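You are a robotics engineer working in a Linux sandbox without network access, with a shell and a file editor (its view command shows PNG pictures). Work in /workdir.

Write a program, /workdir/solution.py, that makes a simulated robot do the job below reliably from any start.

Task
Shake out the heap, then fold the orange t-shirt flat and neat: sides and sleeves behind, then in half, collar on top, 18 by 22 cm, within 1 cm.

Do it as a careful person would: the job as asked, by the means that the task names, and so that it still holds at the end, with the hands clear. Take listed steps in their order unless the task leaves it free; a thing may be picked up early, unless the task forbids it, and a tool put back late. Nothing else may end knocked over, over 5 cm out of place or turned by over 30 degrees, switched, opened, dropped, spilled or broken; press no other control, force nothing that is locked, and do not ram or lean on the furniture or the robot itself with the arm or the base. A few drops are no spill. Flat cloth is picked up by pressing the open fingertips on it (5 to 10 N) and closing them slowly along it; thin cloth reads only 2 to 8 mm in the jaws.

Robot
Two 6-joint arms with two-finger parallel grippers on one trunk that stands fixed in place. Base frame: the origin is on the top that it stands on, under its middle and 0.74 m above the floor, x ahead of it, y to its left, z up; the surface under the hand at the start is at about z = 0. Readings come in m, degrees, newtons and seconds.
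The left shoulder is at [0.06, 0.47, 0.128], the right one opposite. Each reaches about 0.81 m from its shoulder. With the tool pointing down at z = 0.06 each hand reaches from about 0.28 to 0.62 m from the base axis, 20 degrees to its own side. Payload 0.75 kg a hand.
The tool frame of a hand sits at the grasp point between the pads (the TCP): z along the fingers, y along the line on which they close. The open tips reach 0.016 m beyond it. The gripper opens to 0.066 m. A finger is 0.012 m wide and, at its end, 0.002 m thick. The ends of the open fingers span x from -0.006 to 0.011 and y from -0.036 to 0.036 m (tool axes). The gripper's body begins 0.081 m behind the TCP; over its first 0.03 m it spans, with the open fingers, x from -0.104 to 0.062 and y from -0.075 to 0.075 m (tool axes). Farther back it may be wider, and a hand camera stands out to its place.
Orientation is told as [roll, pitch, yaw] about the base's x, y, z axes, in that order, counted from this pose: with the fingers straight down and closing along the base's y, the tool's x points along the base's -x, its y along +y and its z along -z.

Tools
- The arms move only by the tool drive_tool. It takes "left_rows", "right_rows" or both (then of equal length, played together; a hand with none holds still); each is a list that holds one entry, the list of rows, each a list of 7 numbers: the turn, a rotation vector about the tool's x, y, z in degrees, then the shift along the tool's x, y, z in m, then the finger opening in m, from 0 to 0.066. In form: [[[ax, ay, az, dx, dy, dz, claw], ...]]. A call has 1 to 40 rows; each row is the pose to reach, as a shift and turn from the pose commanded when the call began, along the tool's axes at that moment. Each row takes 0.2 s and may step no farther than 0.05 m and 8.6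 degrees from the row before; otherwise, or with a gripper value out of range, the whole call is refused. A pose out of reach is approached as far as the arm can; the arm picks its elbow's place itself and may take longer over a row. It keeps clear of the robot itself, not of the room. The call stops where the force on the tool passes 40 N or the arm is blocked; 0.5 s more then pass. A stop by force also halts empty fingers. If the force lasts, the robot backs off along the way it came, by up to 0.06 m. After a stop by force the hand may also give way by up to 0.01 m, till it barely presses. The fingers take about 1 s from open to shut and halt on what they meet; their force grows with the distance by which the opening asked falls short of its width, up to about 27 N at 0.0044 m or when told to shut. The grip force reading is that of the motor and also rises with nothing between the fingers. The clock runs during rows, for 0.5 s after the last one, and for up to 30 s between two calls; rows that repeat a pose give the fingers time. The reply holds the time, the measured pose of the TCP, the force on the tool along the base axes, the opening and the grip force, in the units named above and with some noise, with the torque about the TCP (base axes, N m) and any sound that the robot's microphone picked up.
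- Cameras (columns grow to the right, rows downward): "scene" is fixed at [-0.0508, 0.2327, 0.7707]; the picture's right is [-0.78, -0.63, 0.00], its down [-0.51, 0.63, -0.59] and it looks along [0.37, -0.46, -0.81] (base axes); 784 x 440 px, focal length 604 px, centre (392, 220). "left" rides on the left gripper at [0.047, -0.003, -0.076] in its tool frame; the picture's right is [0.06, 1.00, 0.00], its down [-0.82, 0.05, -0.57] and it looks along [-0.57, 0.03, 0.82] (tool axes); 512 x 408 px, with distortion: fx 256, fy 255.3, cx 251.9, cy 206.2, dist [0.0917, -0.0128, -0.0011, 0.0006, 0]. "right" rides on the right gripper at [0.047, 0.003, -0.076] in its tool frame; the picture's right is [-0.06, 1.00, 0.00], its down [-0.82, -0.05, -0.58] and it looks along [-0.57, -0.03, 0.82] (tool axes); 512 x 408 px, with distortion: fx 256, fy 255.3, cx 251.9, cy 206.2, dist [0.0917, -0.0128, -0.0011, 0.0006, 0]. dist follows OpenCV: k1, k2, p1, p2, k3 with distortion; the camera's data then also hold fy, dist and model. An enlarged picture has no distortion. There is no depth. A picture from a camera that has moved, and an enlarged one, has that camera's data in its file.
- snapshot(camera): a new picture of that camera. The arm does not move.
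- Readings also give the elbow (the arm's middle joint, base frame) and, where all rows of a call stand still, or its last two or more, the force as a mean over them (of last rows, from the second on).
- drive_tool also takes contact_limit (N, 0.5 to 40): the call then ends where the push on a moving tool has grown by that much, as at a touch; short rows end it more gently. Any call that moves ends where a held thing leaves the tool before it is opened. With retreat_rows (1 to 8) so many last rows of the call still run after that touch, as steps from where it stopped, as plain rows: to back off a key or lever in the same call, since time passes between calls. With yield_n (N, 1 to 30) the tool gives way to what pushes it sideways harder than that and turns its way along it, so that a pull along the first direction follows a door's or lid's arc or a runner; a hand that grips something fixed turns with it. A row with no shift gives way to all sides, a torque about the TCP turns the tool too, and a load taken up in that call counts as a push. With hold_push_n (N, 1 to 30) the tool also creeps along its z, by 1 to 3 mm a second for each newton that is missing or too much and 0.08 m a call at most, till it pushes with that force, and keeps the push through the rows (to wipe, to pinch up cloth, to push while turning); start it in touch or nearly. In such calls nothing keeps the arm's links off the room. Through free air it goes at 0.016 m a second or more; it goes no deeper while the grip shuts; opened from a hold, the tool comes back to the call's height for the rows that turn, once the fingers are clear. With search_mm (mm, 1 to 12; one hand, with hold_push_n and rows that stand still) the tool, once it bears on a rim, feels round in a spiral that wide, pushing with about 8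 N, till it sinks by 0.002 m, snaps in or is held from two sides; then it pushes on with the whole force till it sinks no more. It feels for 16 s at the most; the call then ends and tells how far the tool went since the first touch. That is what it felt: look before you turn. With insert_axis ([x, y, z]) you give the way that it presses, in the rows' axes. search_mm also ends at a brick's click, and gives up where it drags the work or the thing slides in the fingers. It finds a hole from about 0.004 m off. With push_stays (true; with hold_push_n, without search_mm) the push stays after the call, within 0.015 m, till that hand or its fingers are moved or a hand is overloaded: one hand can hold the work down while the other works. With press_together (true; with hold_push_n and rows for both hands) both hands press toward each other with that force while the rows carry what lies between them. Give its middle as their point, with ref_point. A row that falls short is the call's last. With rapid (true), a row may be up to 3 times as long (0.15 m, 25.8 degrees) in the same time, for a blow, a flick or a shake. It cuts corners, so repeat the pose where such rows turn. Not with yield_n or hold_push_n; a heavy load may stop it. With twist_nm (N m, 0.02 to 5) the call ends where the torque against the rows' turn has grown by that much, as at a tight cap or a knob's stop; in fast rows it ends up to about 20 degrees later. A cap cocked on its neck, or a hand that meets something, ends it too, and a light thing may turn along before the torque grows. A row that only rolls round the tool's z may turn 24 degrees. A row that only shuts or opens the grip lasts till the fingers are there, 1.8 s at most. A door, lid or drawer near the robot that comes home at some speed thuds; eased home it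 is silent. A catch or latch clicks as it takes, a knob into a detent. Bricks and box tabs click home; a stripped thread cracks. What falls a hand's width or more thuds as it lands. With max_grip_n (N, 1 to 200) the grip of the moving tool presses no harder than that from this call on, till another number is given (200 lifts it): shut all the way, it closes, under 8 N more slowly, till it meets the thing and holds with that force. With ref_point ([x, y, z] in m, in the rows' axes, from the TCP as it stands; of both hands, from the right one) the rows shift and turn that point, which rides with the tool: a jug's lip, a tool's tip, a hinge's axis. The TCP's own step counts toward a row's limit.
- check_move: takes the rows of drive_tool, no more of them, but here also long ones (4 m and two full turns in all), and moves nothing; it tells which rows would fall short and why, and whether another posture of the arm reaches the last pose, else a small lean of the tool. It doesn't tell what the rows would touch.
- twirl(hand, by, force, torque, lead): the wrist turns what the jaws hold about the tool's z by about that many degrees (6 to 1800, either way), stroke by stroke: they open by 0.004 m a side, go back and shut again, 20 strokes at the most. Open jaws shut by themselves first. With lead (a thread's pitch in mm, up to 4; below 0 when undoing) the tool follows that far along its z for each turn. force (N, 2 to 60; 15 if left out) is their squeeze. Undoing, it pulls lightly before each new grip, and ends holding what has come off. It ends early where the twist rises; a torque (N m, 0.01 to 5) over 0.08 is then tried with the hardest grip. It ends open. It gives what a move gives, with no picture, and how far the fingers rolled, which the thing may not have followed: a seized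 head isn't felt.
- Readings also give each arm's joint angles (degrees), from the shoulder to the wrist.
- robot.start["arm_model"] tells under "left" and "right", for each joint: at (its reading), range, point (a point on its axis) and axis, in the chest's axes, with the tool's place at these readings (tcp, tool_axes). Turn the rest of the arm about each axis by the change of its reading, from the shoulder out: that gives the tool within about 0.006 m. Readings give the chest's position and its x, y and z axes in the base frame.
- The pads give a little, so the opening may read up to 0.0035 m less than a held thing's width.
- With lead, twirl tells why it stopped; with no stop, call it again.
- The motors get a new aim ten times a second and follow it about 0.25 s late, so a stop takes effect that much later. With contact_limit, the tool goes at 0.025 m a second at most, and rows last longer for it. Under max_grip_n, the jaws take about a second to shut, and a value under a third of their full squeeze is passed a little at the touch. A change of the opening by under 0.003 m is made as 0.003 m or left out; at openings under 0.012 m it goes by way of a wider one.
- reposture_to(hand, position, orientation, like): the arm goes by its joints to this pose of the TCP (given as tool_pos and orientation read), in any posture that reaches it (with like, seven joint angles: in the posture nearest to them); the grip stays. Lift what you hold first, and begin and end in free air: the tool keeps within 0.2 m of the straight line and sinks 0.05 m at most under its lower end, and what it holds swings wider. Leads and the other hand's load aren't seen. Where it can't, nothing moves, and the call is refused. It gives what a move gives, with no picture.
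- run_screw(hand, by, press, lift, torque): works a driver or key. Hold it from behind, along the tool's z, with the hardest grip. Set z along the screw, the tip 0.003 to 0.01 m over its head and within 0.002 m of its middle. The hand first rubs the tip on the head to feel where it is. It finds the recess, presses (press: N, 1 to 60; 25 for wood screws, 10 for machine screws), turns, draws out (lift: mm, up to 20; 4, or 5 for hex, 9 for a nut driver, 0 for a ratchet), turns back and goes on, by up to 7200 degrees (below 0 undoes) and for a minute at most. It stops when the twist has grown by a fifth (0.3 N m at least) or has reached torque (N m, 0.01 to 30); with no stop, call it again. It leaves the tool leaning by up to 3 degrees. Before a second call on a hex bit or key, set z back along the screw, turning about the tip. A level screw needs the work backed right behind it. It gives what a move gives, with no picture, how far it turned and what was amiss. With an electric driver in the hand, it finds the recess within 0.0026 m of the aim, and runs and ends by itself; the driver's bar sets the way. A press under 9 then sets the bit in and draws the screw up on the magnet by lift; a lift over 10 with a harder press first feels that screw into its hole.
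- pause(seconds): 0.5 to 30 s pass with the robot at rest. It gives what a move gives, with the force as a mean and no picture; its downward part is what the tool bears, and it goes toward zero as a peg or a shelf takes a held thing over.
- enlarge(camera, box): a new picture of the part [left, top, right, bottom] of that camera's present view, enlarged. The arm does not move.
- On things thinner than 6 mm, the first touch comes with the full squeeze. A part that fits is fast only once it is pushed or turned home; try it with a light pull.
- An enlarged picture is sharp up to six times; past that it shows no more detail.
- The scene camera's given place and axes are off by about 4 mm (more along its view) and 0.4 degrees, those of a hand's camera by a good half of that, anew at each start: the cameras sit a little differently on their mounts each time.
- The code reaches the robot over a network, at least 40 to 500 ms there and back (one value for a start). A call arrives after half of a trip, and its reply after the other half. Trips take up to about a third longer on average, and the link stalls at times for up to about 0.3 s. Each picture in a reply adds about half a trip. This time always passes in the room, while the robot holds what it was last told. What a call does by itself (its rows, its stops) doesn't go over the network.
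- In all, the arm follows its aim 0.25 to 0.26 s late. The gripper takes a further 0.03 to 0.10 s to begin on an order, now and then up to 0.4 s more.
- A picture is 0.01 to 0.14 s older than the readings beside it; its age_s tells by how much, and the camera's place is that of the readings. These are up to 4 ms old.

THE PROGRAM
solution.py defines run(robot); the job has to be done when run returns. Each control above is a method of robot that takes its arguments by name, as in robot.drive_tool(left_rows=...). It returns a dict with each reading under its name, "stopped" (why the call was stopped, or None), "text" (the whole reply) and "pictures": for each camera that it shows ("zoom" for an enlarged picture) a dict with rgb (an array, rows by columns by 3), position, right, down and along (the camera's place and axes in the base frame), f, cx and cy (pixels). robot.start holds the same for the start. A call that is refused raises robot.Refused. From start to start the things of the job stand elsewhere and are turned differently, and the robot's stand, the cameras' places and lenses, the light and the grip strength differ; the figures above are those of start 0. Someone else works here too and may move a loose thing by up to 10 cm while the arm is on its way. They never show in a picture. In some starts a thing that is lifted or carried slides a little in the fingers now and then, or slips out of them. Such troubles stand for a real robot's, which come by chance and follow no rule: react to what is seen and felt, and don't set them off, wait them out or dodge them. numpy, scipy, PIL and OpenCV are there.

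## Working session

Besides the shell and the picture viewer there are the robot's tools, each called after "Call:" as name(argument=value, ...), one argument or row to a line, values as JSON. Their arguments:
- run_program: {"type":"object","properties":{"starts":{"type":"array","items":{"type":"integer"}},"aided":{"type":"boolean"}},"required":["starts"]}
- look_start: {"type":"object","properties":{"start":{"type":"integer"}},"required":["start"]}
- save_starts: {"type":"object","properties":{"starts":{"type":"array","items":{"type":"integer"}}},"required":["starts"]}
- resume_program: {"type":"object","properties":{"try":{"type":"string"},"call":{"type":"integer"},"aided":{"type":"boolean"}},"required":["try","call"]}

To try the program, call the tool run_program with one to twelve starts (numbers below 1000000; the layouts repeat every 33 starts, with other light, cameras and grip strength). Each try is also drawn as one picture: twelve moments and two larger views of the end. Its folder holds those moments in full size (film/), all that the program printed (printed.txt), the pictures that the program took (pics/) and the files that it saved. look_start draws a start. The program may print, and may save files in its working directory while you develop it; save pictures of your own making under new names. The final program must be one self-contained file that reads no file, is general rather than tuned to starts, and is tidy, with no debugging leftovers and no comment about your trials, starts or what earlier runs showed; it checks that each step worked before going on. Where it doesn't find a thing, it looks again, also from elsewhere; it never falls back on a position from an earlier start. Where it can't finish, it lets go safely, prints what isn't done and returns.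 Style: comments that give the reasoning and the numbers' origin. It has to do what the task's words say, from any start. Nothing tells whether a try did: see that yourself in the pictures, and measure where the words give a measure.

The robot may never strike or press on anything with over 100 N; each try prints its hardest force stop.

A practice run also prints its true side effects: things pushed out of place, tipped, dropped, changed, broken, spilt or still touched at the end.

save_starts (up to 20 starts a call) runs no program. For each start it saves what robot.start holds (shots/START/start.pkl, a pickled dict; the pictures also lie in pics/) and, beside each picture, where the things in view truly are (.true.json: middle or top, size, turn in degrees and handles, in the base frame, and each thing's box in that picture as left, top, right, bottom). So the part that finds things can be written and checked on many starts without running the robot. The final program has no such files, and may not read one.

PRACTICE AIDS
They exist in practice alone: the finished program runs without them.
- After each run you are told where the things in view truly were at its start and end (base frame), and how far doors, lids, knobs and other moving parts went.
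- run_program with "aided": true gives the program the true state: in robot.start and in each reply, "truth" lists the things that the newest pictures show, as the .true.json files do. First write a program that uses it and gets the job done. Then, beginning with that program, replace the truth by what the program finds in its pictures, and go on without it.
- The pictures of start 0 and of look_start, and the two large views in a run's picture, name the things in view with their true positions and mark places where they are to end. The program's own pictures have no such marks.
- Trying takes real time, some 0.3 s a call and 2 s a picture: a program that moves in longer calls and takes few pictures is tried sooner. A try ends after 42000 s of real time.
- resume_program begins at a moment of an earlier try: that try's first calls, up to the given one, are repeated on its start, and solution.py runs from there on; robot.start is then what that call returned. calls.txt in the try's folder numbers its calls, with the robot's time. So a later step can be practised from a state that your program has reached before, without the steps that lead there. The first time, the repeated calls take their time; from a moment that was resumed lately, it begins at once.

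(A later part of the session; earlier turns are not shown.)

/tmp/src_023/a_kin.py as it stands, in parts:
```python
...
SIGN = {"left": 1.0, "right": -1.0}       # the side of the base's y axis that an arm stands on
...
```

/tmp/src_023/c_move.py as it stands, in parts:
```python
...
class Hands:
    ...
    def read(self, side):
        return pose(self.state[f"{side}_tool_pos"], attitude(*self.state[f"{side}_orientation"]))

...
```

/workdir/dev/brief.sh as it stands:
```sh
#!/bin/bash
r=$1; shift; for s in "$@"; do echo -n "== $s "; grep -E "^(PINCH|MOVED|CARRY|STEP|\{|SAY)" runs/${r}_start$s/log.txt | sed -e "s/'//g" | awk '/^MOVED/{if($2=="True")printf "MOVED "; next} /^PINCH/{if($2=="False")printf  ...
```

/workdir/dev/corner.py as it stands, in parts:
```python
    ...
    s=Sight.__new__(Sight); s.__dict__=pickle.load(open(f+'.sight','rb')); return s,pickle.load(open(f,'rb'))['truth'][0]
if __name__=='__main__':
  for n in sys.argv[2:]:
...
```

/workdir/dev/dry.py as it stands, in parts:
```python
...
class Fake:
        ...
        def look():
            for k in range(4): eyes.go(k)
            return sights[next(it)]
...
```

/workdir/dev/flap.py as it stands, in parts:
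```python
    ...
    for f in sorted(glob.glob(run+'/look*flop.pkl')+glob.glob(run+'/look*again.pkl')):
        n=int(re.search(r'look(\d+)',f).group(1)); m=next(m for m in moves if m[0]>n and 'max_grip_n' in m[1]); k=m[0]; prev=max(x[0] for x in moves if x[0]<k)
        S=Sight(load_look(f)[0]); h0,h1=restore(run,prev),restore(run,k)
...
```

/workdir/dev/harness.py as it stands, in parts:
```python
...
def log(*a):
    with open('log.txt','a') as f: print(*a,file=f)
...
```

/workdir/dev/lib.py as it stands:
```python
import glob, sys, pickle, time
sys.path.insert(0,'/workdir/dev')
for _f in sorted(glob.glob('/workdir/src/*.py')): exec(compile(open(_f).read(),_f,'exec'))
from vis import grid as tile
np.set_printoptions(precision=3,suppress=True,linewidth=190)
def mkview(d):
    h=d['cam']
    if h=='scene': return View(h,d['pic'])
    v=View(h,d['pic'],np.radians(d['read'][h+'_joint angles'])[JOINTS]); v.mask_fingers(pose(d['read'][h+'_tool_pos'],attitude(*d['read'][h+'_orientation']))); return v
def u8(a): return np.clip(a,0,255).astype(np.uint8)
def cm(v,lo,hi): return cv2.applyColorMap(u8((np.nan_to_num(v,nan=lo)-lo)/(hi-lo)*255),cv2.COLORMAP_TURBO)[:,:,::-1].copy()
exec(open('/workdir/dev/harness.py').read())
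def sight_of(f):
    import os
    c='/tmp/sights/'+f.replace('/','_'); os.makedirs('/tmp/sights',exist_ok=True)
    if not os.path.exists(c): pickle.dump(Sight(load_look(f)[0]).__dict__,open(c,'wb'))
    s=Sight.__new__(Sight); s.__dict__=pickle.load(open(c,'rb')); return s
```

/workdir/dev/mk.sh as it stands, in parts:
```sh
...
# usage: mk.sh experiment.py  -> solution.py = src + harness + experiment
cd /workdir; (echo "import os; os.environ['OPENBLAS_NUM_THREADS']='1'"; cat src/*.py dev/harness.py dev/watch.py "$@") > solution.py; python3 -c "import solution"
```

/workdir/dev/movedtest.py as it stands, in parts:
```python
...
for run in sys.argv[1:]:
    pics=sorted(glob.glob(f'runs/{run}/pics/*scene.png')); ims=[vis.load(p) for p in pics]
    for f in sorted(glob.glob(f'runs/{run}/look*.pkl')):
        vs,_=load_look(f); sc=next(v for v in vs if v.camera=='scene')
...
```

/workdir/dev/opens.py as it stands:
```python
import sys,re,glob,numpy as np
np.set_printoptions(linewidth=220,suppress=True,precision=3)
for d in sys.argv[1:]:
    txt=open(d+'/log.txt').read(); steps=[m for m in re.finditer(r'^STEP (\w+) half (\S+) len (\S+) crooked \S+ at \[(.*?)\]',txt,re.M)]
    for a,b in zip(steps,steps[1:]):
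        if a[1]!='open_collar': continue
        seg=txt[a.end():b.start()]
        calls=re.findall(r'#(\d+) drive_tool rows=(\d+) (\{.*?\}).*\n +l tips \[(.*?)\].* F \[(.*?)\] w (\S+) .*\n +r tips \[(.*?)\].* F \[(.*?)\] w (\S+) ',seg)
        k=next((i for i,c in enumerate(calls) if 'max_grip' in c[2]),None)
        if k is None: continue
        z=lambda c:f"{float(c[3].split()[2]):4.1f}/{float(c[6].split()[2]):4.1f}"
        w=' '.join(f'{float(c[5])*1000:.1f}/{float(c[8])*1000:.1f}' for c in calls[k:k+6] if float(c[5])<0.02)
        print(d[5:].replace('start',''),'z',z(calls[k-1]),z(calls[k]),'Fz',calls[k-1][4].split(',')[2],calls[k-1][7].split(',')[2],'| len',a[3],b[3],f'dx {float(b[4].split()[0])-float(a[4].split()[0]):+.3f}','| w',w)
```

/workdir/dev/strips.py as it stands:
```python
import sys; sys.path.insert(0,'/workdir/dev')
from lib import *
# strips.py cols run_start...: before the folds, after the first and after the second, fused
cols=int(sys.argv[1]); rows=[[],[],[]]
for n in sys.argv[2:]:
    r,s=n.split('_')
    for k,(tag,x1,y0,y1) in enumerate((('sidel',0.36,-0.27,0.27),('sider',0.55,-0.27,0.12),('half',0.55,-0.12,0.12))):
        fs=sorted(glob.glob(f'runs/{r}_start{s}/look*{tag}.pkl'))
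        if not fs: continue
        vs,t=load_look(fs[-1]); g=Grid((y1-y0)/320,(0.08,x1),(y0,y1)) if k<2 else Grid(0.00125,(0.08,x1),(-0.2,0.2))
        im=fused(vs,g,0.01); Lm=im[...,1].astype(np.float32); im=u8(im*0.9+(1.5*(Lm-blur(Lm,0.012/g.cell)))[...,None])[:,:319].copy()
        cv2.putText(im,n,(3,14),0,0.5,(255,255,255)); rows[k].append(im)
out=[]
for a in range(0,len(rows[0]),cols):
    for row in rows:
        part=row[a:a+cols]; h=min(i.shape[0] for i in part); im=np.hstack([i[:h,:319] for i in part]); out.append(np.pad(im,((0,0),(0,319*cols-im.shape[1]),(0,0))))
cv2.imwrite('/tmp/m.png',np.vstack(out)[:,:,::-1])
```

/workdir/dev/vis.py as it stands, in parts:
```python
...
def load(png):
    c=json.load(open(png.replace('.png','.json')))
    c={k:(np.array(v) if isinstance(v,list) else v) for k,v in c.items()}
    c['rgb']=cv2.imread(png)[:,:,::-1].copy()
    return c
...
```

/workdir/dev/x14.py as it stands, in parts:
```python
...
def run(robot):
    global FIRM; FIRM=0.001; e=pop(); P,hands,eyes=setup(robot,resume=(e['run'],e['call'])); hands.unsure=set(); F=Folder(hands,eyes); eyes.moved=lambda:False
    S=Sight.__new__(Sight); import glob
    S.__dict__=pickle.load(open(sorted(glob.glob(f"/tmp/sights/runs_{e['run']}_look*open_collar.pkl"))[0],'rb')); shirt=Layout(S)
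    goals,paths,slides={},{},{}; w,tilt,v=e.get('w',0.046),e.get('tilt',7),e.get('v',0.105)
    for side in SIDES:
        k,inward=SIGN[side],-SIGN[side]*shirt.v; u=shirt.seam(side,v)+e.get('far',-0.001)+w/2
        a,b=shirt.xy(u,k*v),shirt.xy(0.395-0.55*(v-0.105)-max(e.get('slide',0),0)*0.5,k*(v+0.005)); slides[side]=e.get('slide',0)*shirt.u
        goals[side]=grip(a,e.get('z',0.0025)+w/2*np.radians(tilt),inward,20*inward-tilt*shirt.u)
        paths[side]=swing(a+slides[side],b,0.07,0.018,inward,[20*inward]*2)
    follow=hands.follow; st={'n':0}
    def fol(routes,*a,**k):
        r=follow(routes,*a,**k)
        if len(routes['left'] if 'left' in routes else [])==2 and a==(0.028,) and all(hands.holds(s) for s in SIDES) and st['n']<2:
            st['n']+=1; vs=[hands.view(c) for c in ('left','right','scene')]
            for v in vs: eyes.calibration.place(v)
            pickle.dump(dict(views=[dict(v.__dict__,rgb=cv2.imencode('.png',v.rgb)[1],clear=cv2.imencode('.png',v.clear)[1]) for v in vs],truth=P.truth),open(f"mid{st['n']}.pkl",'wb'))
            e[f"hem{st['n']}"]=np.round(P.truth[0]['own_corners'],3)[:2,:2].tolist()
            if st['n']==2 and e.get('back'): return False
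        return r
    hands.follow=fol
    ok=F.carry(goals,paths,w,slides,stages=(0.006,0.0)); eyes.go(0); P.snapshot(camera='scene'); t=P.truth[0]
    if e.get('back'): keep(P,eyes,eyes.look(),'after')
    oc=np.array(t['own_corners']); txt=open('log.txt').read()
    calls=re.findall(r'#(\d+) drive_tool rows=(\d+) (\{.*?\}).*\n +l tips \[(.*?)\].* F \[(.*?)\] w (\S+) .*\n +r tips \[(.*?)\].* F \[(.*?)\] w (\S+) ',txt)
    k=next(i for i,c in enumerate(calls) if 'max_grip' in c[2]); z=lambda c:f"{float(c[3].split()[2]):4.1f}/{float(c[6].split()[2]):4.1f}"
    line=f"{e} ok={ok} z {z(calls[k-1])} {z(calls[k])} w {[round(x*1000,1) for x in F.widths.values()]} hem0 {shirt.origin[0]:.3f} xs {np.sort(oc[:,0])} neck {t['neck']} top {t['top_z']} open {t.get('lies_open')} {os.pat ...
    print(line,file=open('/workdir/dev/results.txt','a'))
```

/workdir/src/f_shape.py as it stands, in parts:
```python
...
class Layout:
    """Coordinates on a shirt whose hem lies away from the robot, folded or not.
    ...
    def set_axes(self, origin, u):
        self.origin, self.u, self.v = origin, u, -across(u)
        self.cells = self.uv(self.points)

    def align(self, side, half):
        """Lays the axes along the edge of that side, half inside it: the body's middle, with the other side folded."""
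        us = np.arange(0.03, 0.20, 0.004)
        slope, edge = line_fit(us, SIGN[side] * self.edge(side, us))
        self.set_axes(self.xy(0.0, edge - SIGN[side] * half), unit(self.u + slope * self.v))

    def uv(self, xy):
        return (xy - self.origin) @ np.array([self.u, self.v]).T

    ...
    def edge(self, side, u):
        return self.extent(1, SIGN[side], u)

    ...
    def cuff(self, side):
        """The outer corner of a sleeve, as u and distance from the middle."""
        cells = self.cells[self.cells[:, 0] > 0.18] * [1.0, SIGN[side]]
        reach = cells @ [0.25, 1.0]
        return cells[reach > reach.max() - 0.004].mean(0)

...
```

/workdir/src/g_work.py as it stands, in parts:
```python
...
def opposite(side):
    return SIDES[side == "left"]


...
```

```bash
cd /workdir; for s in 72 73 74 75 76 77 78 79 80 81 52 56; do bash dev/brief.sh 045 $s | sed 's/STILL//g' | cut -c1-700; grep "^STILL" runs/045_start$s/log.txt | awk '{printf "%.2f ",$2}' | cut -c1-150; echo; done; python3 dev/opens.py runs/045_start* | awk '{c[$1]++; if(c[$1]<=4) print}' | cut -c1-130
```

```text
== 72 SH(.075 .234 [.39,-.109] 49.3°) O(.159 .305 [.548,-.023] 3.5°) C(.159 .429 [.541,-.023] 5.8°) S(.160 .413 [.53,-.025] 7.3°) H(.159 .436 [.502,-.005] 2.6°) Fl(.157 .431 [.525,.006] -3.7°) Fr(.120 .435 [.529,-.022] -3.4°) HALF(.088 .441 [.534,-.002] -1.7°) end(.091 .213 [.523,.006] -4.4°) RECT [.189 .218]
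1.59 3.45 3.93 4.65 4.78 9.75 6.77 4.16 1.73 

== 73 SH(.073 .232 [.391,-.062] 43.1°) O(.158 .301 [.543,-.022] 3.6°) C(.157 .421 [.529,-.014] 3.6°) S(.159 .415 [.523,-.017] 4.7°) H(.158 .429 [.49,.011] .9°) Fl(.156 .431 [.531,-.004] 1.0°) Fr(.120 .429 [.533,-.029] .1°) HALF(.081 .430 [.534,.001] .7°) end(.086 .221 [.525,-.003] 2.2°) RECT [.176 .228]
1.79 6.57 2.12 7.21 6.02 10.49 10.80 3.31 2.10 

== 74 SH(.078 .207 [.428,-.016] 33.3°) O(.156 .310 [.537,-.023] 1.2°) CF stretch(.157 .297 [.538,-.023] 1.2°) O(.158 .296 [.567,-.005] .9°) CF stretch(.159 .278 [.575,.011] -4.4°) O(.157 .271 [.573,.006] -3.0°) CF stretch(.159 .276 [.576,.033] -1.2°) stretch(.166 .291 [.579,.024] -15.7°) stretch(.157 .276 [.578,-.072] 12.5°) SH(.174 .286 [.575,-.004] -12.0°) stretch(.153 .307 [.56,-.009] 2.4°) O(.153 .307 [.564,.002] -.1°) CF stretch(.147 .298 [.561,.025] -8.3°) stretch(.143 .317 [.561,.044] -14.1°) O(.150 .282 [.576,.007] -1.6°) CF stretch(.167 .288 [.505,.055] -22.4°) stretch(.171 .278 [.554,-.127] 47.7°) EMPTY[.0018,.0] CF stretch(.161 .229 [.566,-.11] 33.6°) SH(.158 .349 [.517,.097] -51.
2.39 1.96 0.38 2.81 2.33 0.32 3.09 2.49 0.84 2.91 3.00 2.65 2.55 3.68 2.47 0.40 2.74 2.98 2.99 0.50 2.10 3.44 3.05 2.17 2.72 1.58 0.23 2.34 2.13 0.54 

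== 75 SH(.077 .207 [.373,-.023] 28.7°) O(.157 .300 [.543,-.016] 4.0°) CF stretch(.151 .292 [.52,-.033] 9.8°) O(.154 .292 [.553,-.018] 2.6°) CF stretch(.152 .271 [.556,-.024] 3.5°) O(.152 .276 [.565,-.01] .3°) CF O(.153 .268 [.567,-.006] -1.4°) CF stretch(.167 .262 [.539,.003] -13.1°) stretch(.153 .285 [.581,-.001] -6.7°) stretch(.168 .288 [.545,.011] -17.0°) SH(.149 .251 [.559,.002] -.7°) stretch(.154 .315 [.554,.016] -4.5°) O(.156 .315 [.571,-.004] 2.1°) CF stretch(.153 .284 [.563,-.01] 2.9°) O(.154 .287 [.567,-.014] 4.4°) CF O(.153 .280 [.569,-.011] 4.4°) CF O(.153 .273 [.567,-.011] 4.1°) CF O(.153 .267 [.575,-.005] 1.2°) CF O(.153 .263 [.577,.007] -4.4°) CF O(.152 .259 [.582,.011] -5.9°) 
2.01 3.55 0.76 2.76 3.08 0.59 3.35 3.11 3.42 0.72 2.25 2.45 2.53 2.43 5.50 3.31 0.73 4.16 2.86 2.98 2.48 2.52 2.68 2.58 

== 76 SH(.074 .233 [.428,.01] 33.4°) O(.157 .298 [.542,-.023] 4.8°) C(.156 .427 [.524,-.026] 6.5°) S(.157 .383 [.475,-.051] 1.7°) H(.157 .423 [.469,-.043] 9.5°) Fl(.157 .426 [.524,.003] -1.0°) Fr(.125 .430 [.527,-.026] -1.1°) HALF(.090 .430 [.527,.01] -2.2°) end(.091 .230 [.53,.015] -3.5°) RECT [.188 .235]
4.64 8.42 5.93 11.70 5.83 7.71 9.77 6.79 2.89 

== 77 SH(.073 .232 [.363,-.094] 46.0°) O(.156 .315 [.542,-.024] 9.5°) C(.157 .429 [.536,-.023] 11.9°) S(.158 .409 [.525,-.025] 12.8°) H(.158 .420 [.49,.01] -.1°) Fl(.157 .428 [.527,-.001] 1.1°) Fr(.123 .427 [.528,-.022] -2.7°) HALF(.079 .426 [.527,.006] .3°) end(.085 .221 [.53,.007] -2.1°) RECT [.174 .225]
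1.12 2.94 5.56 5.91 5.20 9.87 6.23 4.96 2.44 

== 78 SH(.072 .233 [.262,-.18] 54.0°) O(.157 .297 [.543,-.02] 2.8°) CF stretch(.157 .299 [.55,-.019] 2.8°) O(.157 .292 [.557,.004] -1.6°) CF stretch(.158 .273 [.569,.012] -5.0°) O(.156 .279 [.572,.003] -2.3°) CF O(.157 .280 [.579,.005] -2.6°) MOVED CF O(.157 .281 [.579,.005] -2.7°) MOVED CF O(.158 .282 [.579,.005] -2.6°) MOVED CF O(.158 .283 [.58,.005] -2.6°) CF O(.157 .281 [.583,.005] -1.8°) CF 
2.96 1.87 0.00 4.68 1.71 0.00 2.90 1.64 0.96 0.91 0.86 1.11 1.00 0.00 

== 79 SH(.078 .210 [.404,-.057] 47.2°) O(.157 .293 [.534,-.027] 2.1°) C(.157 .429 [.514,-.029] 3.4°) S(.159 .411 [.498,-.036] 4.7°) H(.159 .428 [.472,-.014] 4.6°) Fl(.158 .431 [.531,.002] .4°) Fr(.119 .431 [.527,-.028] .1°) HALF(.083 .435 [.532,-.002] 1.2°) end(.087 .224 [.527,-.003] .9°) RECT [.175 .23]
2.48 3.05 2.02 8.26 4.53 10.24 7.55 3.95 2.16 

== 80 SH(.079 .208 [.338,-.132] 48.1°) O(.157 .299 [.542,-.021] 2.0°) CF stretch(.158 .298 [.545,-.021] 1.4°) O(.157 .292 [.551,.005] -3.0°) CF stretch(.156 .279 [.565,.013] -6.0°) O(.156 .279 [.566,.003] -2.7°) CF stretch(.167 .256 [.556,-.006] -8.4°) stretch(.173 .276 [.564,-0.] -13.0°) stretch(.163 .239 [.545,-.045] -.1°) SH(.169 .257 [.552,.001] -12.0°) stretch(.154 .307 [.554,-.006] -.4°) O(.155 .307 [.557,.003] -2.5°) CF stretch(.156 .293 [.566,.005] -2.2°) O(.155 .293 [.566,.007] -2.7°) CF O(.155 .281 [.564,.006] -2.4°) CF O(.155 .280 [.568,.015] -6.0°) CF O(.155 .274 [.569,.016] -6.3°) CF O(.156 .274 [.579,.025] -8.6°) CF stretch(.166 .207 [.53,.025] -9.3°) stretch(.169 .264 [.562,.0
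1.96 2.09 0.36 3.06 2.04 0.35 2.55 1.99 0.20 2.30 2.42 2.21 2.08 3.39 2.19 0.30 3.07 1.97 1.97 2.33 2.13 2.05 0.25 1.71 1.82 1.94 1.80 2.15 0.23 2.68 

== 81 SH(.073 .230 [.29,.025] 28.8°) O(.157 .313 [.553,-.022] 7.2°) C(.156 .426 [.548,-.015] 7.0°) S(.158 .420 [.541,-.023] 8.2°) H(.157 .437 [.513,-.002] 2.8°) Fl(.156 .435 [.527,.004] -.3°) Fr(.123 .437 [.527,-.019] -1.3°) HALF(.088 .437 [.529,.006] -.8°) end(.091 .220 [.532,.006] -2.8°) RECT [.185 .227]
3.59 2.99 2.47 13.15 5.97 10.49 7.28 4.52 2.47 

== 52 SH(.077 .207 [.419,.054] 36.8°) O(.158 .299 [.541,-.023] 4.0°) C(.157 .422 [.522,-.004] 1.3°) S(.158 .400 [.503,-.014] 1.5°) H(.158 .422 [.48,.005] .2°) Fl(.157 .430 [.526,-.005] .7°) Fr(.123 .432 [.53,-.032] -.2°) HALF(.085 .435 [.533,-.005] .8°) end(.087 .222 [.528,.001] -1.3°) RECT [.178 .228]
2.40 3.62 5.06 3.76 3.74 5.50 7.13 3.53 1.73 

== 56 SH(.078 .206 [.413,-.031] 37.9°) O(.157 .300 [.544,-.019] 3.3°) C(.157 .429 [.528,.002] 1.4°) EMPTY[.0027,.0017] CF C(.157 .428 [.528,.002] .8°) S(.158 .402 [.509,.004] 1.8°) H(.157 .435 [.494,-.003] .9°) Fl(.154 .436 [.531,-.005] 1.6°) Fr(.120 .433 [.53,-.031] -.2°) HALF(.091 .433 [.529,-.007] .1°) end(.092 .222 [.525,0.] -3.7°) RECT [.189 .224]
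2.23 2.69 2.62 4.96 5.17 4.99 8.02 8.44 3.57 2.12 

045_52 z  9.3/ 8.9  8.5/ 6.5 Fz  6.1  5.1 | len 0.299 0.422 dx -0.019 | w 2.9/2.2 2.9/2.2 2.9/2.2 2.9/2.2 2.9/2.2
045_56 z  9.1/10.0  7.0/ 8.8 Fz  5.0  5.2 | len 0.300 0.429 dx -0.016 | w 3.0/2.1 3.0/2.1 3.0/2.1 3.0/2.1 3.0/2.1
045_72 z  9.5/ 8.2  6.9/ 6.0 Fz  4.6  4.9 | len 0.305 0.429 dx -0.007 | w 2.6/2.0 2.4/2.0 2.4/2.0 2.4/2.0 2.4/2.0
045_73 z  9.6/ 9.8  8.0/ 8.1 Fz  4.9  6.7 | len 0.301 0.421 dx -0.014 | w 2.2/1.9 2.2/1.9 2.2/1.9 2.2/1.9 2.2/1.9
045_74 z  9.5/ 8.9  7.8/ 6.8 Fz  6.7  5.2 | len 0.310 0.297 dx +0.001 | w 2.2/1.9 2.2/1.9 2.2/1.9
045_74 z  9.8/10.0  7.3/ 7.3 Fz  4.4  3.9 | len 0.296 0.278 dx +0.008 | w 2.6/2.8 2.5/2.8 2.5/2.8
045_74 z  9.2/ 9.3  7.2/ 5.9 Fz  5.8  4.5 | len 0.271 0.276 dx +0.003 | w 2.9/2.8 2.9/2.8 2.9/2.8
045_74 z  9.2/ 8.9  4.8/ 6.7 Fz  2.6  3.8 | len 0.307 0.298 dx -0.003 | w 3.1/2.9 3.1/2.8 3.1/2.8
045_75 z  9.4/ 9.2  7.3/ 7.4 Fz  4.4  5.0 | len 0.300 0.292 dx -0.023 | w 1.8/2.5 1.8/2.5 1.8/2.5
045_75 z 10.0/ 9.9  6.2/ 6.6 Fz  3.7  3.1 | len 0.292 0.271 dx +0.003 | w 1.8/2.9 1.8/2.9 1.8/2.9
045_75 z  9.2/ 8.8  6.4/ 6.6 Fz  4.3  3.8 | len 0.276 0.268 dx +0.002 | w 2.9/4.0
045_75 z  8.7/ 9.1  7.5/ 5.0 Fz  4.9  3.0 | len 0.268 0.262 dx -0.028 | w 3.2/2.9 3.2/2.9 3.2/2.9
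045_76 z  9.7/ 9.6  7.7/ 7.7 Fz  4.8  6.3 | len 0.298 0.427 dx -0.018 | w 1.9/2.2 1.9/2.2 1.9/2.2 1.9/2.2 1.9/2.2
045_77 z  8.3/ 9.2  6.3/ 6.6 Fz  5.3  3.2 | len 0.315 0.429 dx -0.006 | w 2.5/2.3 2.5/2.3 2.5/2.3 2.5/2.3 2.5/2.3
045_78 z 10.7/ 9.2  8.6/ 7.1 Fz  5.7  7.0 | len 0.297 0.299 dx +0.007 | w 2.2/2.4 2.2/2.4 2.2/2.4
045_78 z 10.4/10.4  7.9/ 7.4 Fz  6.7  3.9 | len 0.292 0.273 dx +0.012 | w 2.9/3.4 2.6/3.1 2.6/3.1
045_78 z 10.3/10.3  7.8/ 8.2 Fz  6.5  6.1 | len 0.279 0.280 dx +0.007 | w 2.6/4.3
045_78 z 10.1/ 9.9  7.4/ 8.0 Fz  5.2  8.1 | len 0.283 0.281 dx +0.003 | w 2.6/4.1
045_79 z  9.9/ 8.3  8.2/ 6.8 Fz  6.7  5.8 | len 0.293 0.429 dx -0.020 | w 2.2/2.8 2.2/2.8 2.2/2.8 2.2/2.8 2.2/2.8
045_80 z  9.1/ 9.6  7.6/ 7.6 Fz  5.2  5.8 | len 0.299 0.298 dx +0.003 | w 1.9/2.2 1.9/2.2 1.9/2.2
045_80 z  9.2/10.0  6.8/ 6.9 Fz  4.9  3.8 | len 0.292 0.279 dx +0.014 | w 2.1/2.7 1.9/2.7 1.9/2.7
045_80 z  8.8/ 9.0  6.3/ 8.7 Fz  5.8  5.7 | len 0.279 0.256 dx -0.010 | w 3.0/3.4 3.0/3.4 3.0/3.4
045_80 z  9.2/ 9.9  6.4/ 7.0 Fz  4.4  5.1 | len 0.307 0.293 dx +0.009 | w 1.9/2.4 1.9/2.4 1.9/2.4
045_81 z  9.0/10.2  6.3/ 7.6 Fz  4.1  6.7 | len 0.313 0.426 dx -0.005 | w 2.2/2.2 2.2/2.2 2.2/2.2 2.2/2.2 2.2/2.2
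```

```bash
cd /workdir; rm -f /tmp/m.png; python3 - <<'E'
import sys,glob,re; sys.path.insert(0,'dev')
from lib import *
ims=[]
for s in (74,75,78,80,72,77):
    d=f'runs/045_start{s}'; fs=sorted(glob.glob(d+'/pics/*scene.png')); 
    n=[int(re.search(r'pics/(\d+)',f)[1]) for f in fs]
    f=[f for f,k in zip(fs,n) if k>0][4]; print(s,f[-22:],n[:8])
    im=cv2.imread(f)[:,:,::-1].copy(); cv2.putText(im,str(s),(5,25),0,0.8,(0,255,0),2); ims.append(cv2.resize(im,(522,293)))
tile(ims,3)
E
```

```text
74 t74/pics/059_scene.png [0, 6, 24, 36, 55, 59, 67, 85]
75 t75/pics/060_scene.png [0, 6, 24, 37, 56, 60, 68, 86]
78 t78/pics/063_scene.png [0, 6, 24, 40, 59, 63, 71, 89]
80 t80/pics/060_scene.png [0, 6, 24, 37, 56, 60, 68, 86]
72 t72/pics/063_scene.png [0, 7, 26, 39, 59, 63, 74, 92]
77 t77/pics/064_scene.png [0, 6, 24, 41, 60, 64, 74, 92]
```

View /tmp/m.png

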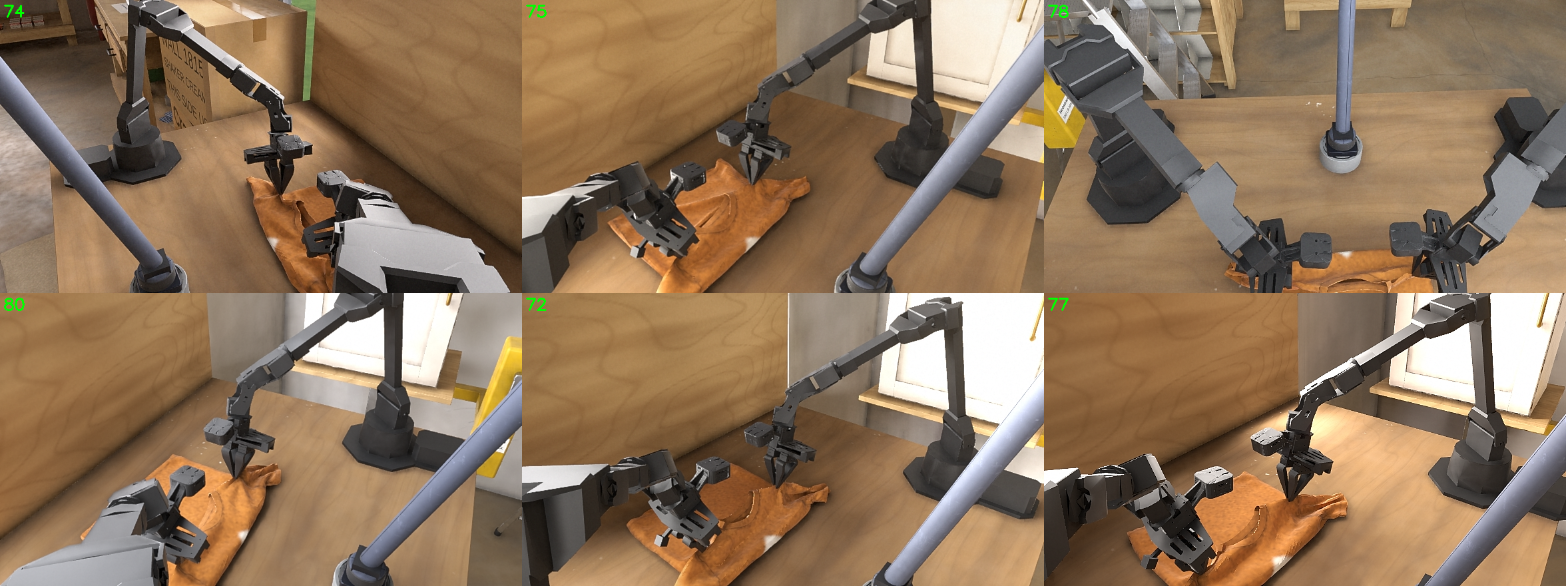

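```bash
cd /workdir; python3 dev/wid.py 045 | head -10; cat dev/edges.py | head -20; python3 dev/edges.py 045 72 73 76 77 79 81 52 56 | cut -c1-200; rm -f /tmp/m.png; python3 dev/strips.py 4 045_72 045_73 045_76 045_77 045_79 045_81 045_52 045_56
```

```text
045 start w0 w1 top1 | hem2 mid2 top2 | W | len top L
[[ 52 314 247 247 170 168 170 176 435 423 223]
 [ 56 310 240 240 182 174 175 187 433 421 220]
 [ 72 315 240 234 176 172 164 185 441 422 211]
 [ 73 312 242 248 164 172 179 174 430 422 222]
 [ 76 314 250 253 181 185 186 185 430 418 228]
 [ 77 315 246 255 158 160 168 172 426 416 219]
 [ 79 316 240 241 167 168 171 174 435 422 225]
 [ 81 314 247 243 175 171 172 184 437 416 222]] [ 70.75 313.81 244.03 245.39 171.59 171.12 173.17 179.62 433.38 419.94 221.25] [10.79  1.6   4.21  6.95  8.41  7.05  6.99  6.16  4.69  2.8   5.01]
[[ 1.    0.24  0.08 -0.44 -0.34 -0.4  -0.43  0.19 -0.13  0.01]
import sys,re,numpy as np
np.set_printoptions(linewidth=220,suppress=True,precision=3)
for s in sys.argv[2:]:
    L=open(f'runs/{sys.argv[1]}_start{s}/log.txt').read().split('\n'); seen={}
    for i,l in enumerate(L):
        if l.startswith('STEP'):
            tag=l.split()[1]; a=[np.array(x.split(),float) for x in re.findall(r'\[(.*?)\]',L[i+1])]
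            tr=next((eval(x.strip()[6:]) for x in L[i-3:i] if x.strip().startswith('truth')),None)
            seen.setdefault(tag,(a,l,tr))
    out=f'{s:>3}'
    if 'fold_sider' in seen: a,_,tr=seen['fold_sider']; out+=' first '+' '.join(f'{x:3.0f}' for x in np.r_[a[0][:6]+a[1][:6]-158,a[0][6:10]+a[1][:6].mean()-158])+f" z{tr['top_z']*1000:.0f}" if tr else ''
    if 'fold_half' in seen: a,_,tr=seen['fold_half']; out+=' | strip '+' '.join(f'{x:3.0f}' for x in (a[0]+a[1])[:10])+(f" z{tr['top_z']*1000:.0f}" if tr else '')
    if 'end' in seen:
        a,l,tr=seen['end']; out+=' | end '+' '.join(f'{x:3.0f}' for x in (a[0]+a[1])[:5])+' len '+' '.join(f'{x:3.0f}' for x in a[2]-a[3])
        if tr:
            c=np.array(tr['corners'])[:,:2]; out+=' true '+' '.join(f'{x*1000:.0f}' for x in np.linalg.norm(c-np.roll(c,-1,0),axis=1))+f" z{tr['top_z']*1000:.0f}"
    print(out)
 72 first  84  83  84  82  79  80  78  76  76  76 z28 | strip 179 179 177 175 171 174 169 165 163 163 z35 | end 187 185 180 178 180 len 203 202 200 202 215 true 203 184 201 176 z45
 73 first  69  77  83  87  91  93  86  86  90  94 z25 | strip 153 157 165 165 171 173 171 173 179 185 z43 | end 160 169 173 173 175 len 211 213 222 215 219 true 221 164 204 174 z48
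 76 first  88  89  93  95  93  97  93  96  97  95 z28 | strip 171 175 181 183 185 185 185 183 185 191 z45 | end 174 179 184 185 186 len 222 220 216 224 231 true 228 179 216 188 z42
 77 first  84  88  87  87  91  93  92  92 100 100 z27 | strip 161 161 157 157 155 159 161 161 173 171 z41 | end 159 163 171 174 171 len 224 213 207 213 217 true 214 166 215 165 z49
 79 first  77  79  83  81  83  83  80  78  86  86 z43 | strip 161 167 167 167 167 167 168 165 175 173 z45 | end 167 173 173 175 173 len 223 217 213 221 229 true 226 163 214 166 z48
 81 first  83  87  89  89  91  91  85  85  88  81 z43 | strip 165 175 177 175 173 171 171 171 177 169 z48 | end 175 183 181 183 181 len 217 217 212 222 227 true 219 168 212 178 z41
 52 first  89  89  91  89  87  87  88  86  91  91 z33 | strip 171 172 169 171 169 169 167 167 173 169 z42 | end 176 176 173 173 175 len 215 213 223 219 227 true 220 173 205 175 z46
 56 first  77  81  83  81  81  79  79  80  84  82 z26 | strip 181 183 181 185 179 175 173 173 179 173 z37 | end 182 186 183 188 185 len 220 216 211 219 222 true 211 185 218 183 z43
```

View /tmp/m.png

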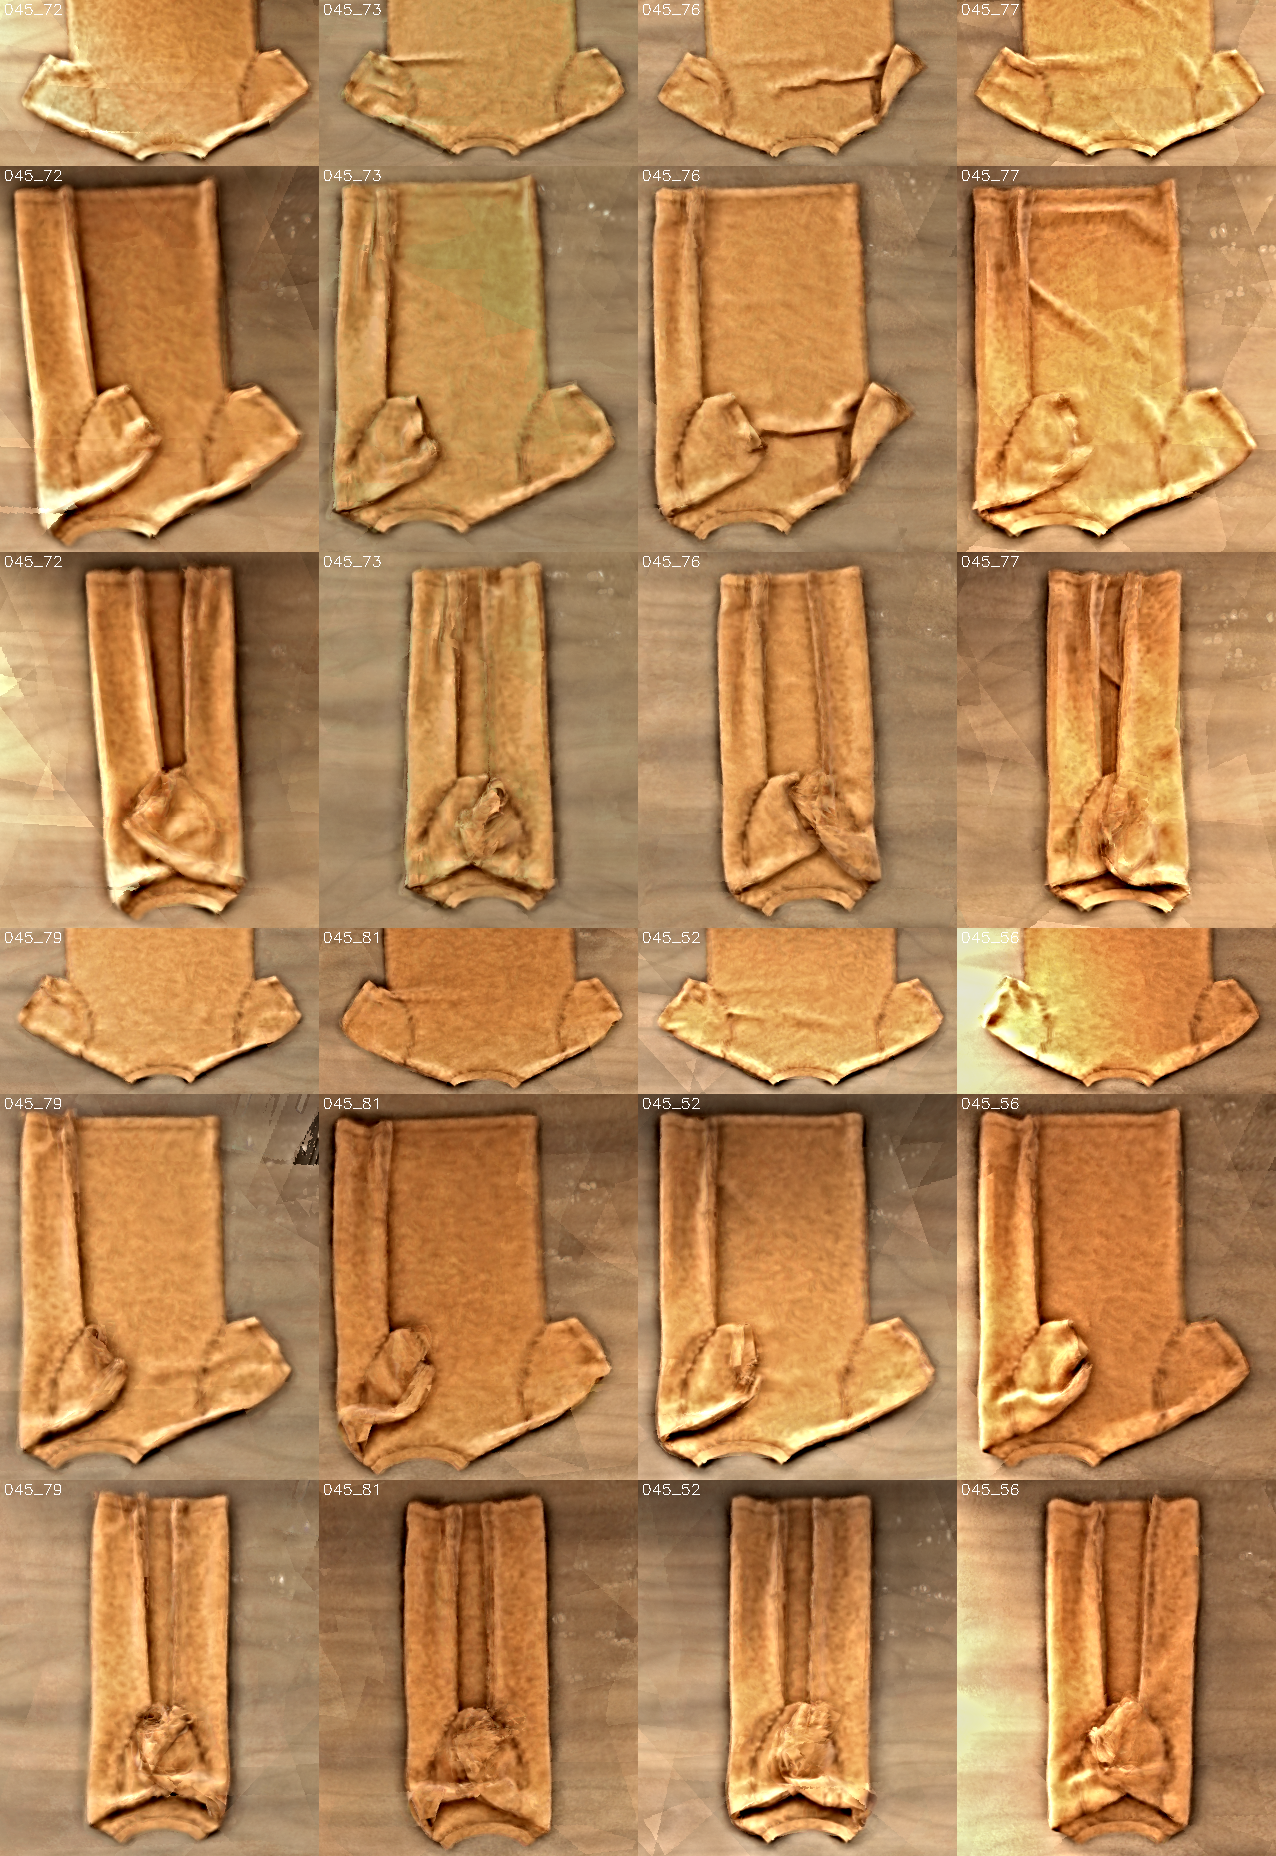

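```bash
cd /workdir; rm -rf /tmp/sights/*fold* /tmp/sights/*end*; cat > dev/crease.py <<'E'
import sys,os,re; os.environ['OPENBLAS_NUM_THREADS']='1'; sys.path.insert(0,'/workdir/dev')
from lib import *
cv2.setNumThreads(1)
def calls(txt):
    out=[]
    for m in re.finditer(r'^#(\d+) drive_tool rows=(\d+) (\{.*?\}).*\n +l tips \[(.*?)\] off \[(.*?)\] F \[(.*?)\] w (\S+) .*\n +r tips \[(.*?)\] off \[(.*?)\] F \[(.*?)\] w (\S+) ',txt,re.M):
        f=lambda s:np.array(s.replace(',',' ').split(),float)
        out.append(dict(n=int(m[1]),rows=int(m[2]),grip='max_grip' in m[3],left=(f(m[4])/1000,f(m[5]),f(m[6]),float(m[7])),right=(f(m[8])/1000,f(m[9]),f(m[10]),float(m[11]))))
    return out
if __name__=='__main__':
  rows=[]
  for d in sorted(sum([glob.glob(f'runs/{r}_start*') for r in sys.argv[2:]],[]))[int(sys.argv[1])::2]:
    looks=sorted(glob.glob(d+'/look*.pkl')); C=calls(open(d+'/log.txt').read()); half=None
    for f,g in zip(looks,looks[1:]):
        if 'fold_side' not in f or f[-8:]==g[-8:]: continue
        side='left' if f.endswith('l.pkl') else 'right'; other=opposite(side); k=SIGN[side]; L=Layout(sight_of(f))
        if side=='left': half=L.half
        elif half is None: continue
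        else: L.align(side,half)
        N=Layout(sight_of(g)); N.set_axes(L.origin,L.u); n0,n1=(int(re.search(r'look(\d+)',x)[1]) for x in (f,g)); c=[x for x in C if n0<x['n']<n1]
        i=max(j for j,x in enumerate(c) if x['grip']); j=next((j for j in range(i,len(c)) if c[j][side][3]>0.012),None)
        if j is None: continue
        r=dict(d=d[5:].replace('start',''),side=side)
        us=np.arange(0.01,0.40,0.01); r['e0'],r['e1'],r['o0'],r['o1']=L.edge(side,us),N.edge(side,us),L.edge(other,us),N.edge(other,us); r['cuff']=L.cuff(side)
        for name,h in (('hem',side),('top',other)):
            r[name]=np.array([np.r_[L.uv(x[h][0][:2])*[1,k],x[h][0][2],x[h][2][2]/1000,x[h][3]] for x in (c[i-1],c[i],c[j-3],c[j-2],c[j-1],c[j],c[j+1])])
        rows.append(r)
  pickle.dump(rows,open(f'/tmp/crease{sys.argv[1]}.pkl','wb'))
E
(python3 dev/crease.py 0 022 023 045 & python3 dev/crease.py 1 022 023 045; wait); cat > dev/crease2.py <<'E'
import pickle,numpy as np,sys
np.set_printoptions(linewidth=220,suppress=True,precision=1)
R=sorted(sum([pickle.load(open(f'/tmp/crease{i}.pkl','rb')) for i in (0,1)],[]),key=lambda r:(r['side'],r['d']))
print('hem: edge0 | v before, pinch, land, stroke | z pinch land open stroke | w | crease, ideal, err | other shift')
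for r in R:
    h=r['hem']*1000; e0=r['e0'][1:4].mean()*1000; e1=r['e1'][1:5].mean()*1000; sh=(r['o0'][1:6]-r['o1'][1:6]).mean()*1000
    ideal=(h[1,1]+h[4,1])/2
    t=r['top']*1000; t1=r['e1'][28:36].mean()*1000; ti=(t[1,1]+t[4,1])/2
    print(r['d'],r['side'][0],f"{e0:4.0f} | {h[0,1]:4.0f} {h[1,1]:4.0f} {h[4,1]:4.0f} {h[6,1]:4.0f} | {h[1,2]:3.0f} {h[4,2]:3.0f} {h[5,2]:3.0f} {h[6,2]:3.0f} | {h[1,4]:3.1f} | {e1:3.0f} {ideal:3.0f} {e1-ideal:3.0f} | {sh:3.0f} || {r['cuff'][1]*1000:4.0f} {t[1,1]:4.0f} {t[4,1]:4.0f} z {t[4,2]:3.0f} {t[6,2]:3.0f} w {t[1,4]:3.1f} | {t1:3.0f} {ti:3.0f} {t1-ti:3.0f}")
E
python3 dev/crease2.py
```

```text
hem: edge0 | v before, pinch, land, stroke | z pinch land open stroke | w | crease, ideal, err | other shift
022_49 l  156 |  148  139   31    6 |   5  16  16   7 | 3.5 |  68  85 -17 |   1 ||  236  217  -23 z  20  10 w 2.2 |  94  97  -3
022_50 l  148 |  139  133   40   18 |   2  16  16   5 | 2.8 |  75  87 -12 |  10 ||  223  208  -10 z  19   8 w 3.2 |  84  99 -14
022_51 l  146 |  137  127   43   22 |   4  16  15   6 | 3.1 |  69  85 -16 |   4 ||  227  209  -15 z  20  11 w 2.2 |  93  97  -4
022_53 l  149 |  141  134   38   15 |   6  16  16   8 | 2.9 |  75  86 -11 |   4 ||  227  207  -14 z  21  11 w 2.7 |  93  96  -3
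022_54 l  154 |  146  135   32   11 |   3  22  22  10 | 2.3 |  90  84   6 |   2 ||  232  214  -21 z  19   8 w 2.5 |  86  97 -11
022_55 l  155 |  149  143   30    4 |   3  21  21  11 | 2.4 |  88  86   2 |   6 ||  230  212  -19 z  19   9 w 2.2 |  89  97  -7
022_57 l  150 |  140  133   41   16 |   4  22  23  10 | 2.2 |  89  87   2 |   9 ||  232  215  -20 z  22  11 w 2.5 |  85  97 -13
022_58 l  153 |  145  139   35   12 |   4  23  23  10 | 3.9 |  81  87  -5 |  10 ||  225  208  -13 z  21  11 w 4.1 |  85  97 -13
022_59 l  158 |  147  143   32   10 |   4  23  23  11 | 4.0 |  90  88   3 |  10 ||  238  220  -25 z  22  12 w 2.5 |  96  98  -2
022_60 l  155 |  150  144   30    8 |   5  17  18   7 | 3.6 |  82  87  -5 |  11 ||  219  201   -8 z  18   9 w 3.2 |  77  97 -20
023_37 l  152 |  144  136   51   21 |   6  23  23  17 | 3.0 |  90  94  -4 |   7 ||  237  219  -24 z  23  19 w 3.0 |  82  98 -16
023_61 l  152 |  143  136   51   21 |   5  23  23  16 | 2.6 |  88  94  -6 |   6 ||  226  208  -13 z  23  19 w 2.2 |  89  97  -9
023_62 l  157 |  151  142   46   14 |   5  23  23  22 | 2.4 |  91  94  -3 |   6 ||  233  217  -20 z  23  25 w 3.4 |  82  99 -17
023_63 l  149 |  142  137   53   23 |   3  23  24  18 | 4.0 |  90  95  -5 |   6 ||  229  212  -15 z  23  18 w 3.3 |  96  99  -2
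023_64 l  150 |  141  132   56   26 |   4  22  22  22 | 2.3 |  94  94  -0 |  10 ||  235  220  -21 z  22  25 w 2.3 |  91  99  -8
023_66 l  152 |  145  139   49   18 |   5  22  23  23 | 4.3 |  93  94  -0 |   8 ||  232  216  -19 z  23  25 w 3.5 |  88  98 -10
023_67 l  153 |  145  140   50   20 |   3  24  24  16 | 2.6 |  87  95  -8 |  10 ||  226  208  -12 z  24  19 w 4.0 |  83  98 -15
023_69 l  150 |  139  132   55   25 |   5  22  23  16 | 3.0 |  85  94  -8 |   4 ||  223  206   -9 z  22  18 w 2.9 |  86  99 -13
023_70 l  151 |  142  136   54   23 |   4  23  22  23 | 2.3 |  97  95   2 |   9 ||  230  212  -16 z  24  25 w 3.6 |  85  98 -13
023_71 l  155 |  151  141   47   18 |   5  22  23  16 | 2.9 |  86  94  -8 |   9 ||  229  213  -15 z  22  18 w 2.6 |  84  99 -14
045_52 l  157 |  151  144   54   24 |   5  23  24  18 | 2.2 |  95  99  -4 |   8 ||  235  218  -11 z  23  19 w 2.6 |  92 103 -11
045_56 l  151 |  150  141   55   26 |   6  24  23  18 | 3.4 |  92  98  -6 |   5 ||  230  215   -7 z  22  18 w 4.0 |  84 104 -20
045_72 l  154 |  147  142   57   28 |   5  23  24  18 | 4.4 |  94 100  -6 |  12 ||  247  229  -24 z  24  21 w 2.7 |  89 102 -13
045_73 l  145 |  134  127   70   41 |   6  23  23  19 | 3.2 |  90  99  -9 |  10 ||  223  206    2 z  22  19 w 2.6 |  95 104  -8
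045_76 l  151 |  145  136   62   33 |   5  22  23  18 | 2.6 |  93  99  -6 |   3 ||  236  220  -12 z  23  20 w 2.2 | 100 104  -4
045_77 l  142 |  133  126   72   43 |   3  24  24  18 | 3.0 |  99  99   0 |   7 ||  235  218  -12 z  22  19 w 4.6 |  89 103 -14
045_79 l  153 |  144  135   60   32 |   6  23  24  18 | 2.8 |  88  98 -10 |   8 ||  234  216  -10 z  24  20 w 2.8 |  89 103 -13
045_81 l  150 |  142  136   63   34 |   4  24  24  18 | 2.5 |  97 100  -3 |  10 ||  224  208   -1 z  22  18 w 4.7 |  94 104 -10
022_49 r  151 |  142  135   37   13 |   4  16  16   6 | 3.2 |  69  86 -17 |  -2 ||  248  232  -35 z  27  17 w 2.9 |  89  98  -9
022_50 r  156 |  149  142   30    8 |   4  16  13   7 | 3.2 |  61  86 -24 | -10 ||  238  220  -26 z  27  16 w 3.2 |  75  97 -22
022_51 r  155 |  151  142   31    9 |   5  16  16   8 | 2.5 |  80  86  -7 | -13 ||  235  218  -23 z  28  17 w 2.5 |  87  98 -10
022_53 r  153 |  146  138   33   10 |   6  16  17   8 | 3.8 |  75  86 -11 |  -9 ||  239  223  -28 z  28  17 w 2.9 |  85  98 -13
022_54 r  156 |  150  144   29    5 |   4  22  21  11 | 2.1 |  79  87  -8 |   9 ||  254  237  -39 z  29  18 w 2.9 |  83  99 -16
022_55 r  155 |  147  141   32    7 |   5  22  23  15 | 3.1 |  77  87 -10 |   8 ||  243  227  -32 z  27  17 w 2.7 |  89  98  -8
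022_57 r  158 |  150  143   26    4 |   6  22  20  11 | 2.5 |  89  84   5 |  10 ||  240  223  -28 z  29  18 w 2.5 |  86  98 -11
022_58 r  160 |  155  148   25    1 |   4  20  23  11 | 3.0 |  87  87   0 |   8 ||  238  220  -26 z  27  18 w 4.8 |  86  97 -11
022_59 r  158 |  149  143   29    5 |   5  22  23  13 | 5.0 |  86  86   0 |   7 ||  242  226  -30 z  27  18 w 4.3 |  89  98  -9
022_60 r  155 |  146  140   32   11 |   6  16  11   9 | 4.2 |  70  86 -16 |  -8 ||  242  224  -29 z  27  16 w 4.0 |  83  98 -14
023_37 r  152 |  145  136   50   19 |   6  23  24  17 | 3.0 |  89  93  -4 |  12 ||  238  221  -25 z  35  30 w 2.7 |  89  98 -10
023_61 r  159 |  155  149   40    9 |   4  23  21  17 | 2.9 |  85  95  -9 |   8 ||  243  226  -30 z  34  29 w 2.6 |  81  98 -18
023_62 r  158 |  151  143   45   13 |   5  24  24  22 | 2.4 |  88  94  -6 |   8 ||  245  227  -31 z  34  35 w 2.4 |  90  98  -8
023_63 r  144 |  132  127   64   33 |   4  22  22  16 | 4.0 |  94  95  -2 |  10 ||  248  229  -34 z  35  30 w 4.0 |  85  98 -13
023_64 r  155 |  147  139   47   16 |   5  23  23  23 | 3.0 |  86  93  -7 |  11 ||  242  223  -28 z  34  36 w 3.0 |  85  98 -12
023_66 r  160 |  152  146   42   10 |   5  23  23  23 | 3.8 |  95  94   1 |   7 ||  245  229  -31 z  35  37 w 4.2 |  92  99  -7
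023_67 r  155 |  147  139   47   18 |   5  23  21  17 | 2.6 |  91  93  -2 |   8 ||  242  222  -29 z  35  29 w 2.6 |  86  97 -10
023_69 r  157 |  150  143   45   14 |   6  21  21  15 | 2.2 |  87  94  -7 |   7 ||  242  225  -29 z  33  30 w 2.2 |  94  98  -5
023_70 r  157 |  151  144   46   12 |   5  24  23  24 | 3.6 |  88  95  -7 |  14 ||  238  221  -24 z  35  36 w 3.0 |  89  98  -9
023_71 r  153 |  141  135   54   22 |   5  24  22  16 | 3.1 |  90  94  -4 |  10 ||  238  222  -24 z  35  30 w 3.1 |  93  99  -6
045_52 r  157 |  150  143   52   21 |   5  23  23  18 | 2.9 |  92  97  -5 |  10 ||  237  220  -16 z  33  30 w 2.6 |  89 102 -13
045_56 r  153 |  147  136   61   31 |   6  23  23  17 | 2.3 | 102  99   3 |   5 ||  235  217  -10 z  32  29 w 3.6 |  96 103  -8
045_72 r  155 |  147  140   66   36 |   5  23  23  18 | 3.1 | 104 103   1 |  11 ||  243  227  -12 z  33  30 w 4.6 | 100 108  -8
045_73 r  153 |  145  138   48   16 |   6  23  23  18 | 2.6 |  87  93  -6 |   8 ||  228  210  -15 z  32  28 w 2.6 |  83  98 -15
045_76 r  157 |  155  143   42    9 |   5  23  22  18 | 3.2 |  86  92  -7 |   1 ||  203  183    8 z  29  27 w 3.4 |  88  95  -7
045_77 r  155 |  148  143   49   19 |   2  23  23  17 | 2.5 |  86  96 -10 |  12 ||  236  220  -21 z  33  29 w 5.1 |  80  99 -20
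045_79 r  158 |  151  144   59   29 |   5  23  24  18 | 3.1 |  95 101  -6 |   9 ||  235  216   -8 z  33  29 w 2.8 |  91 104 -13
045_81 r  157 |  150  142   50   19 |   6  22  23  18 | 3.2 |  96  96  -0 |   8 ||  232  215  -13 z  33  30 w 2.9 |  90 101 -11
```

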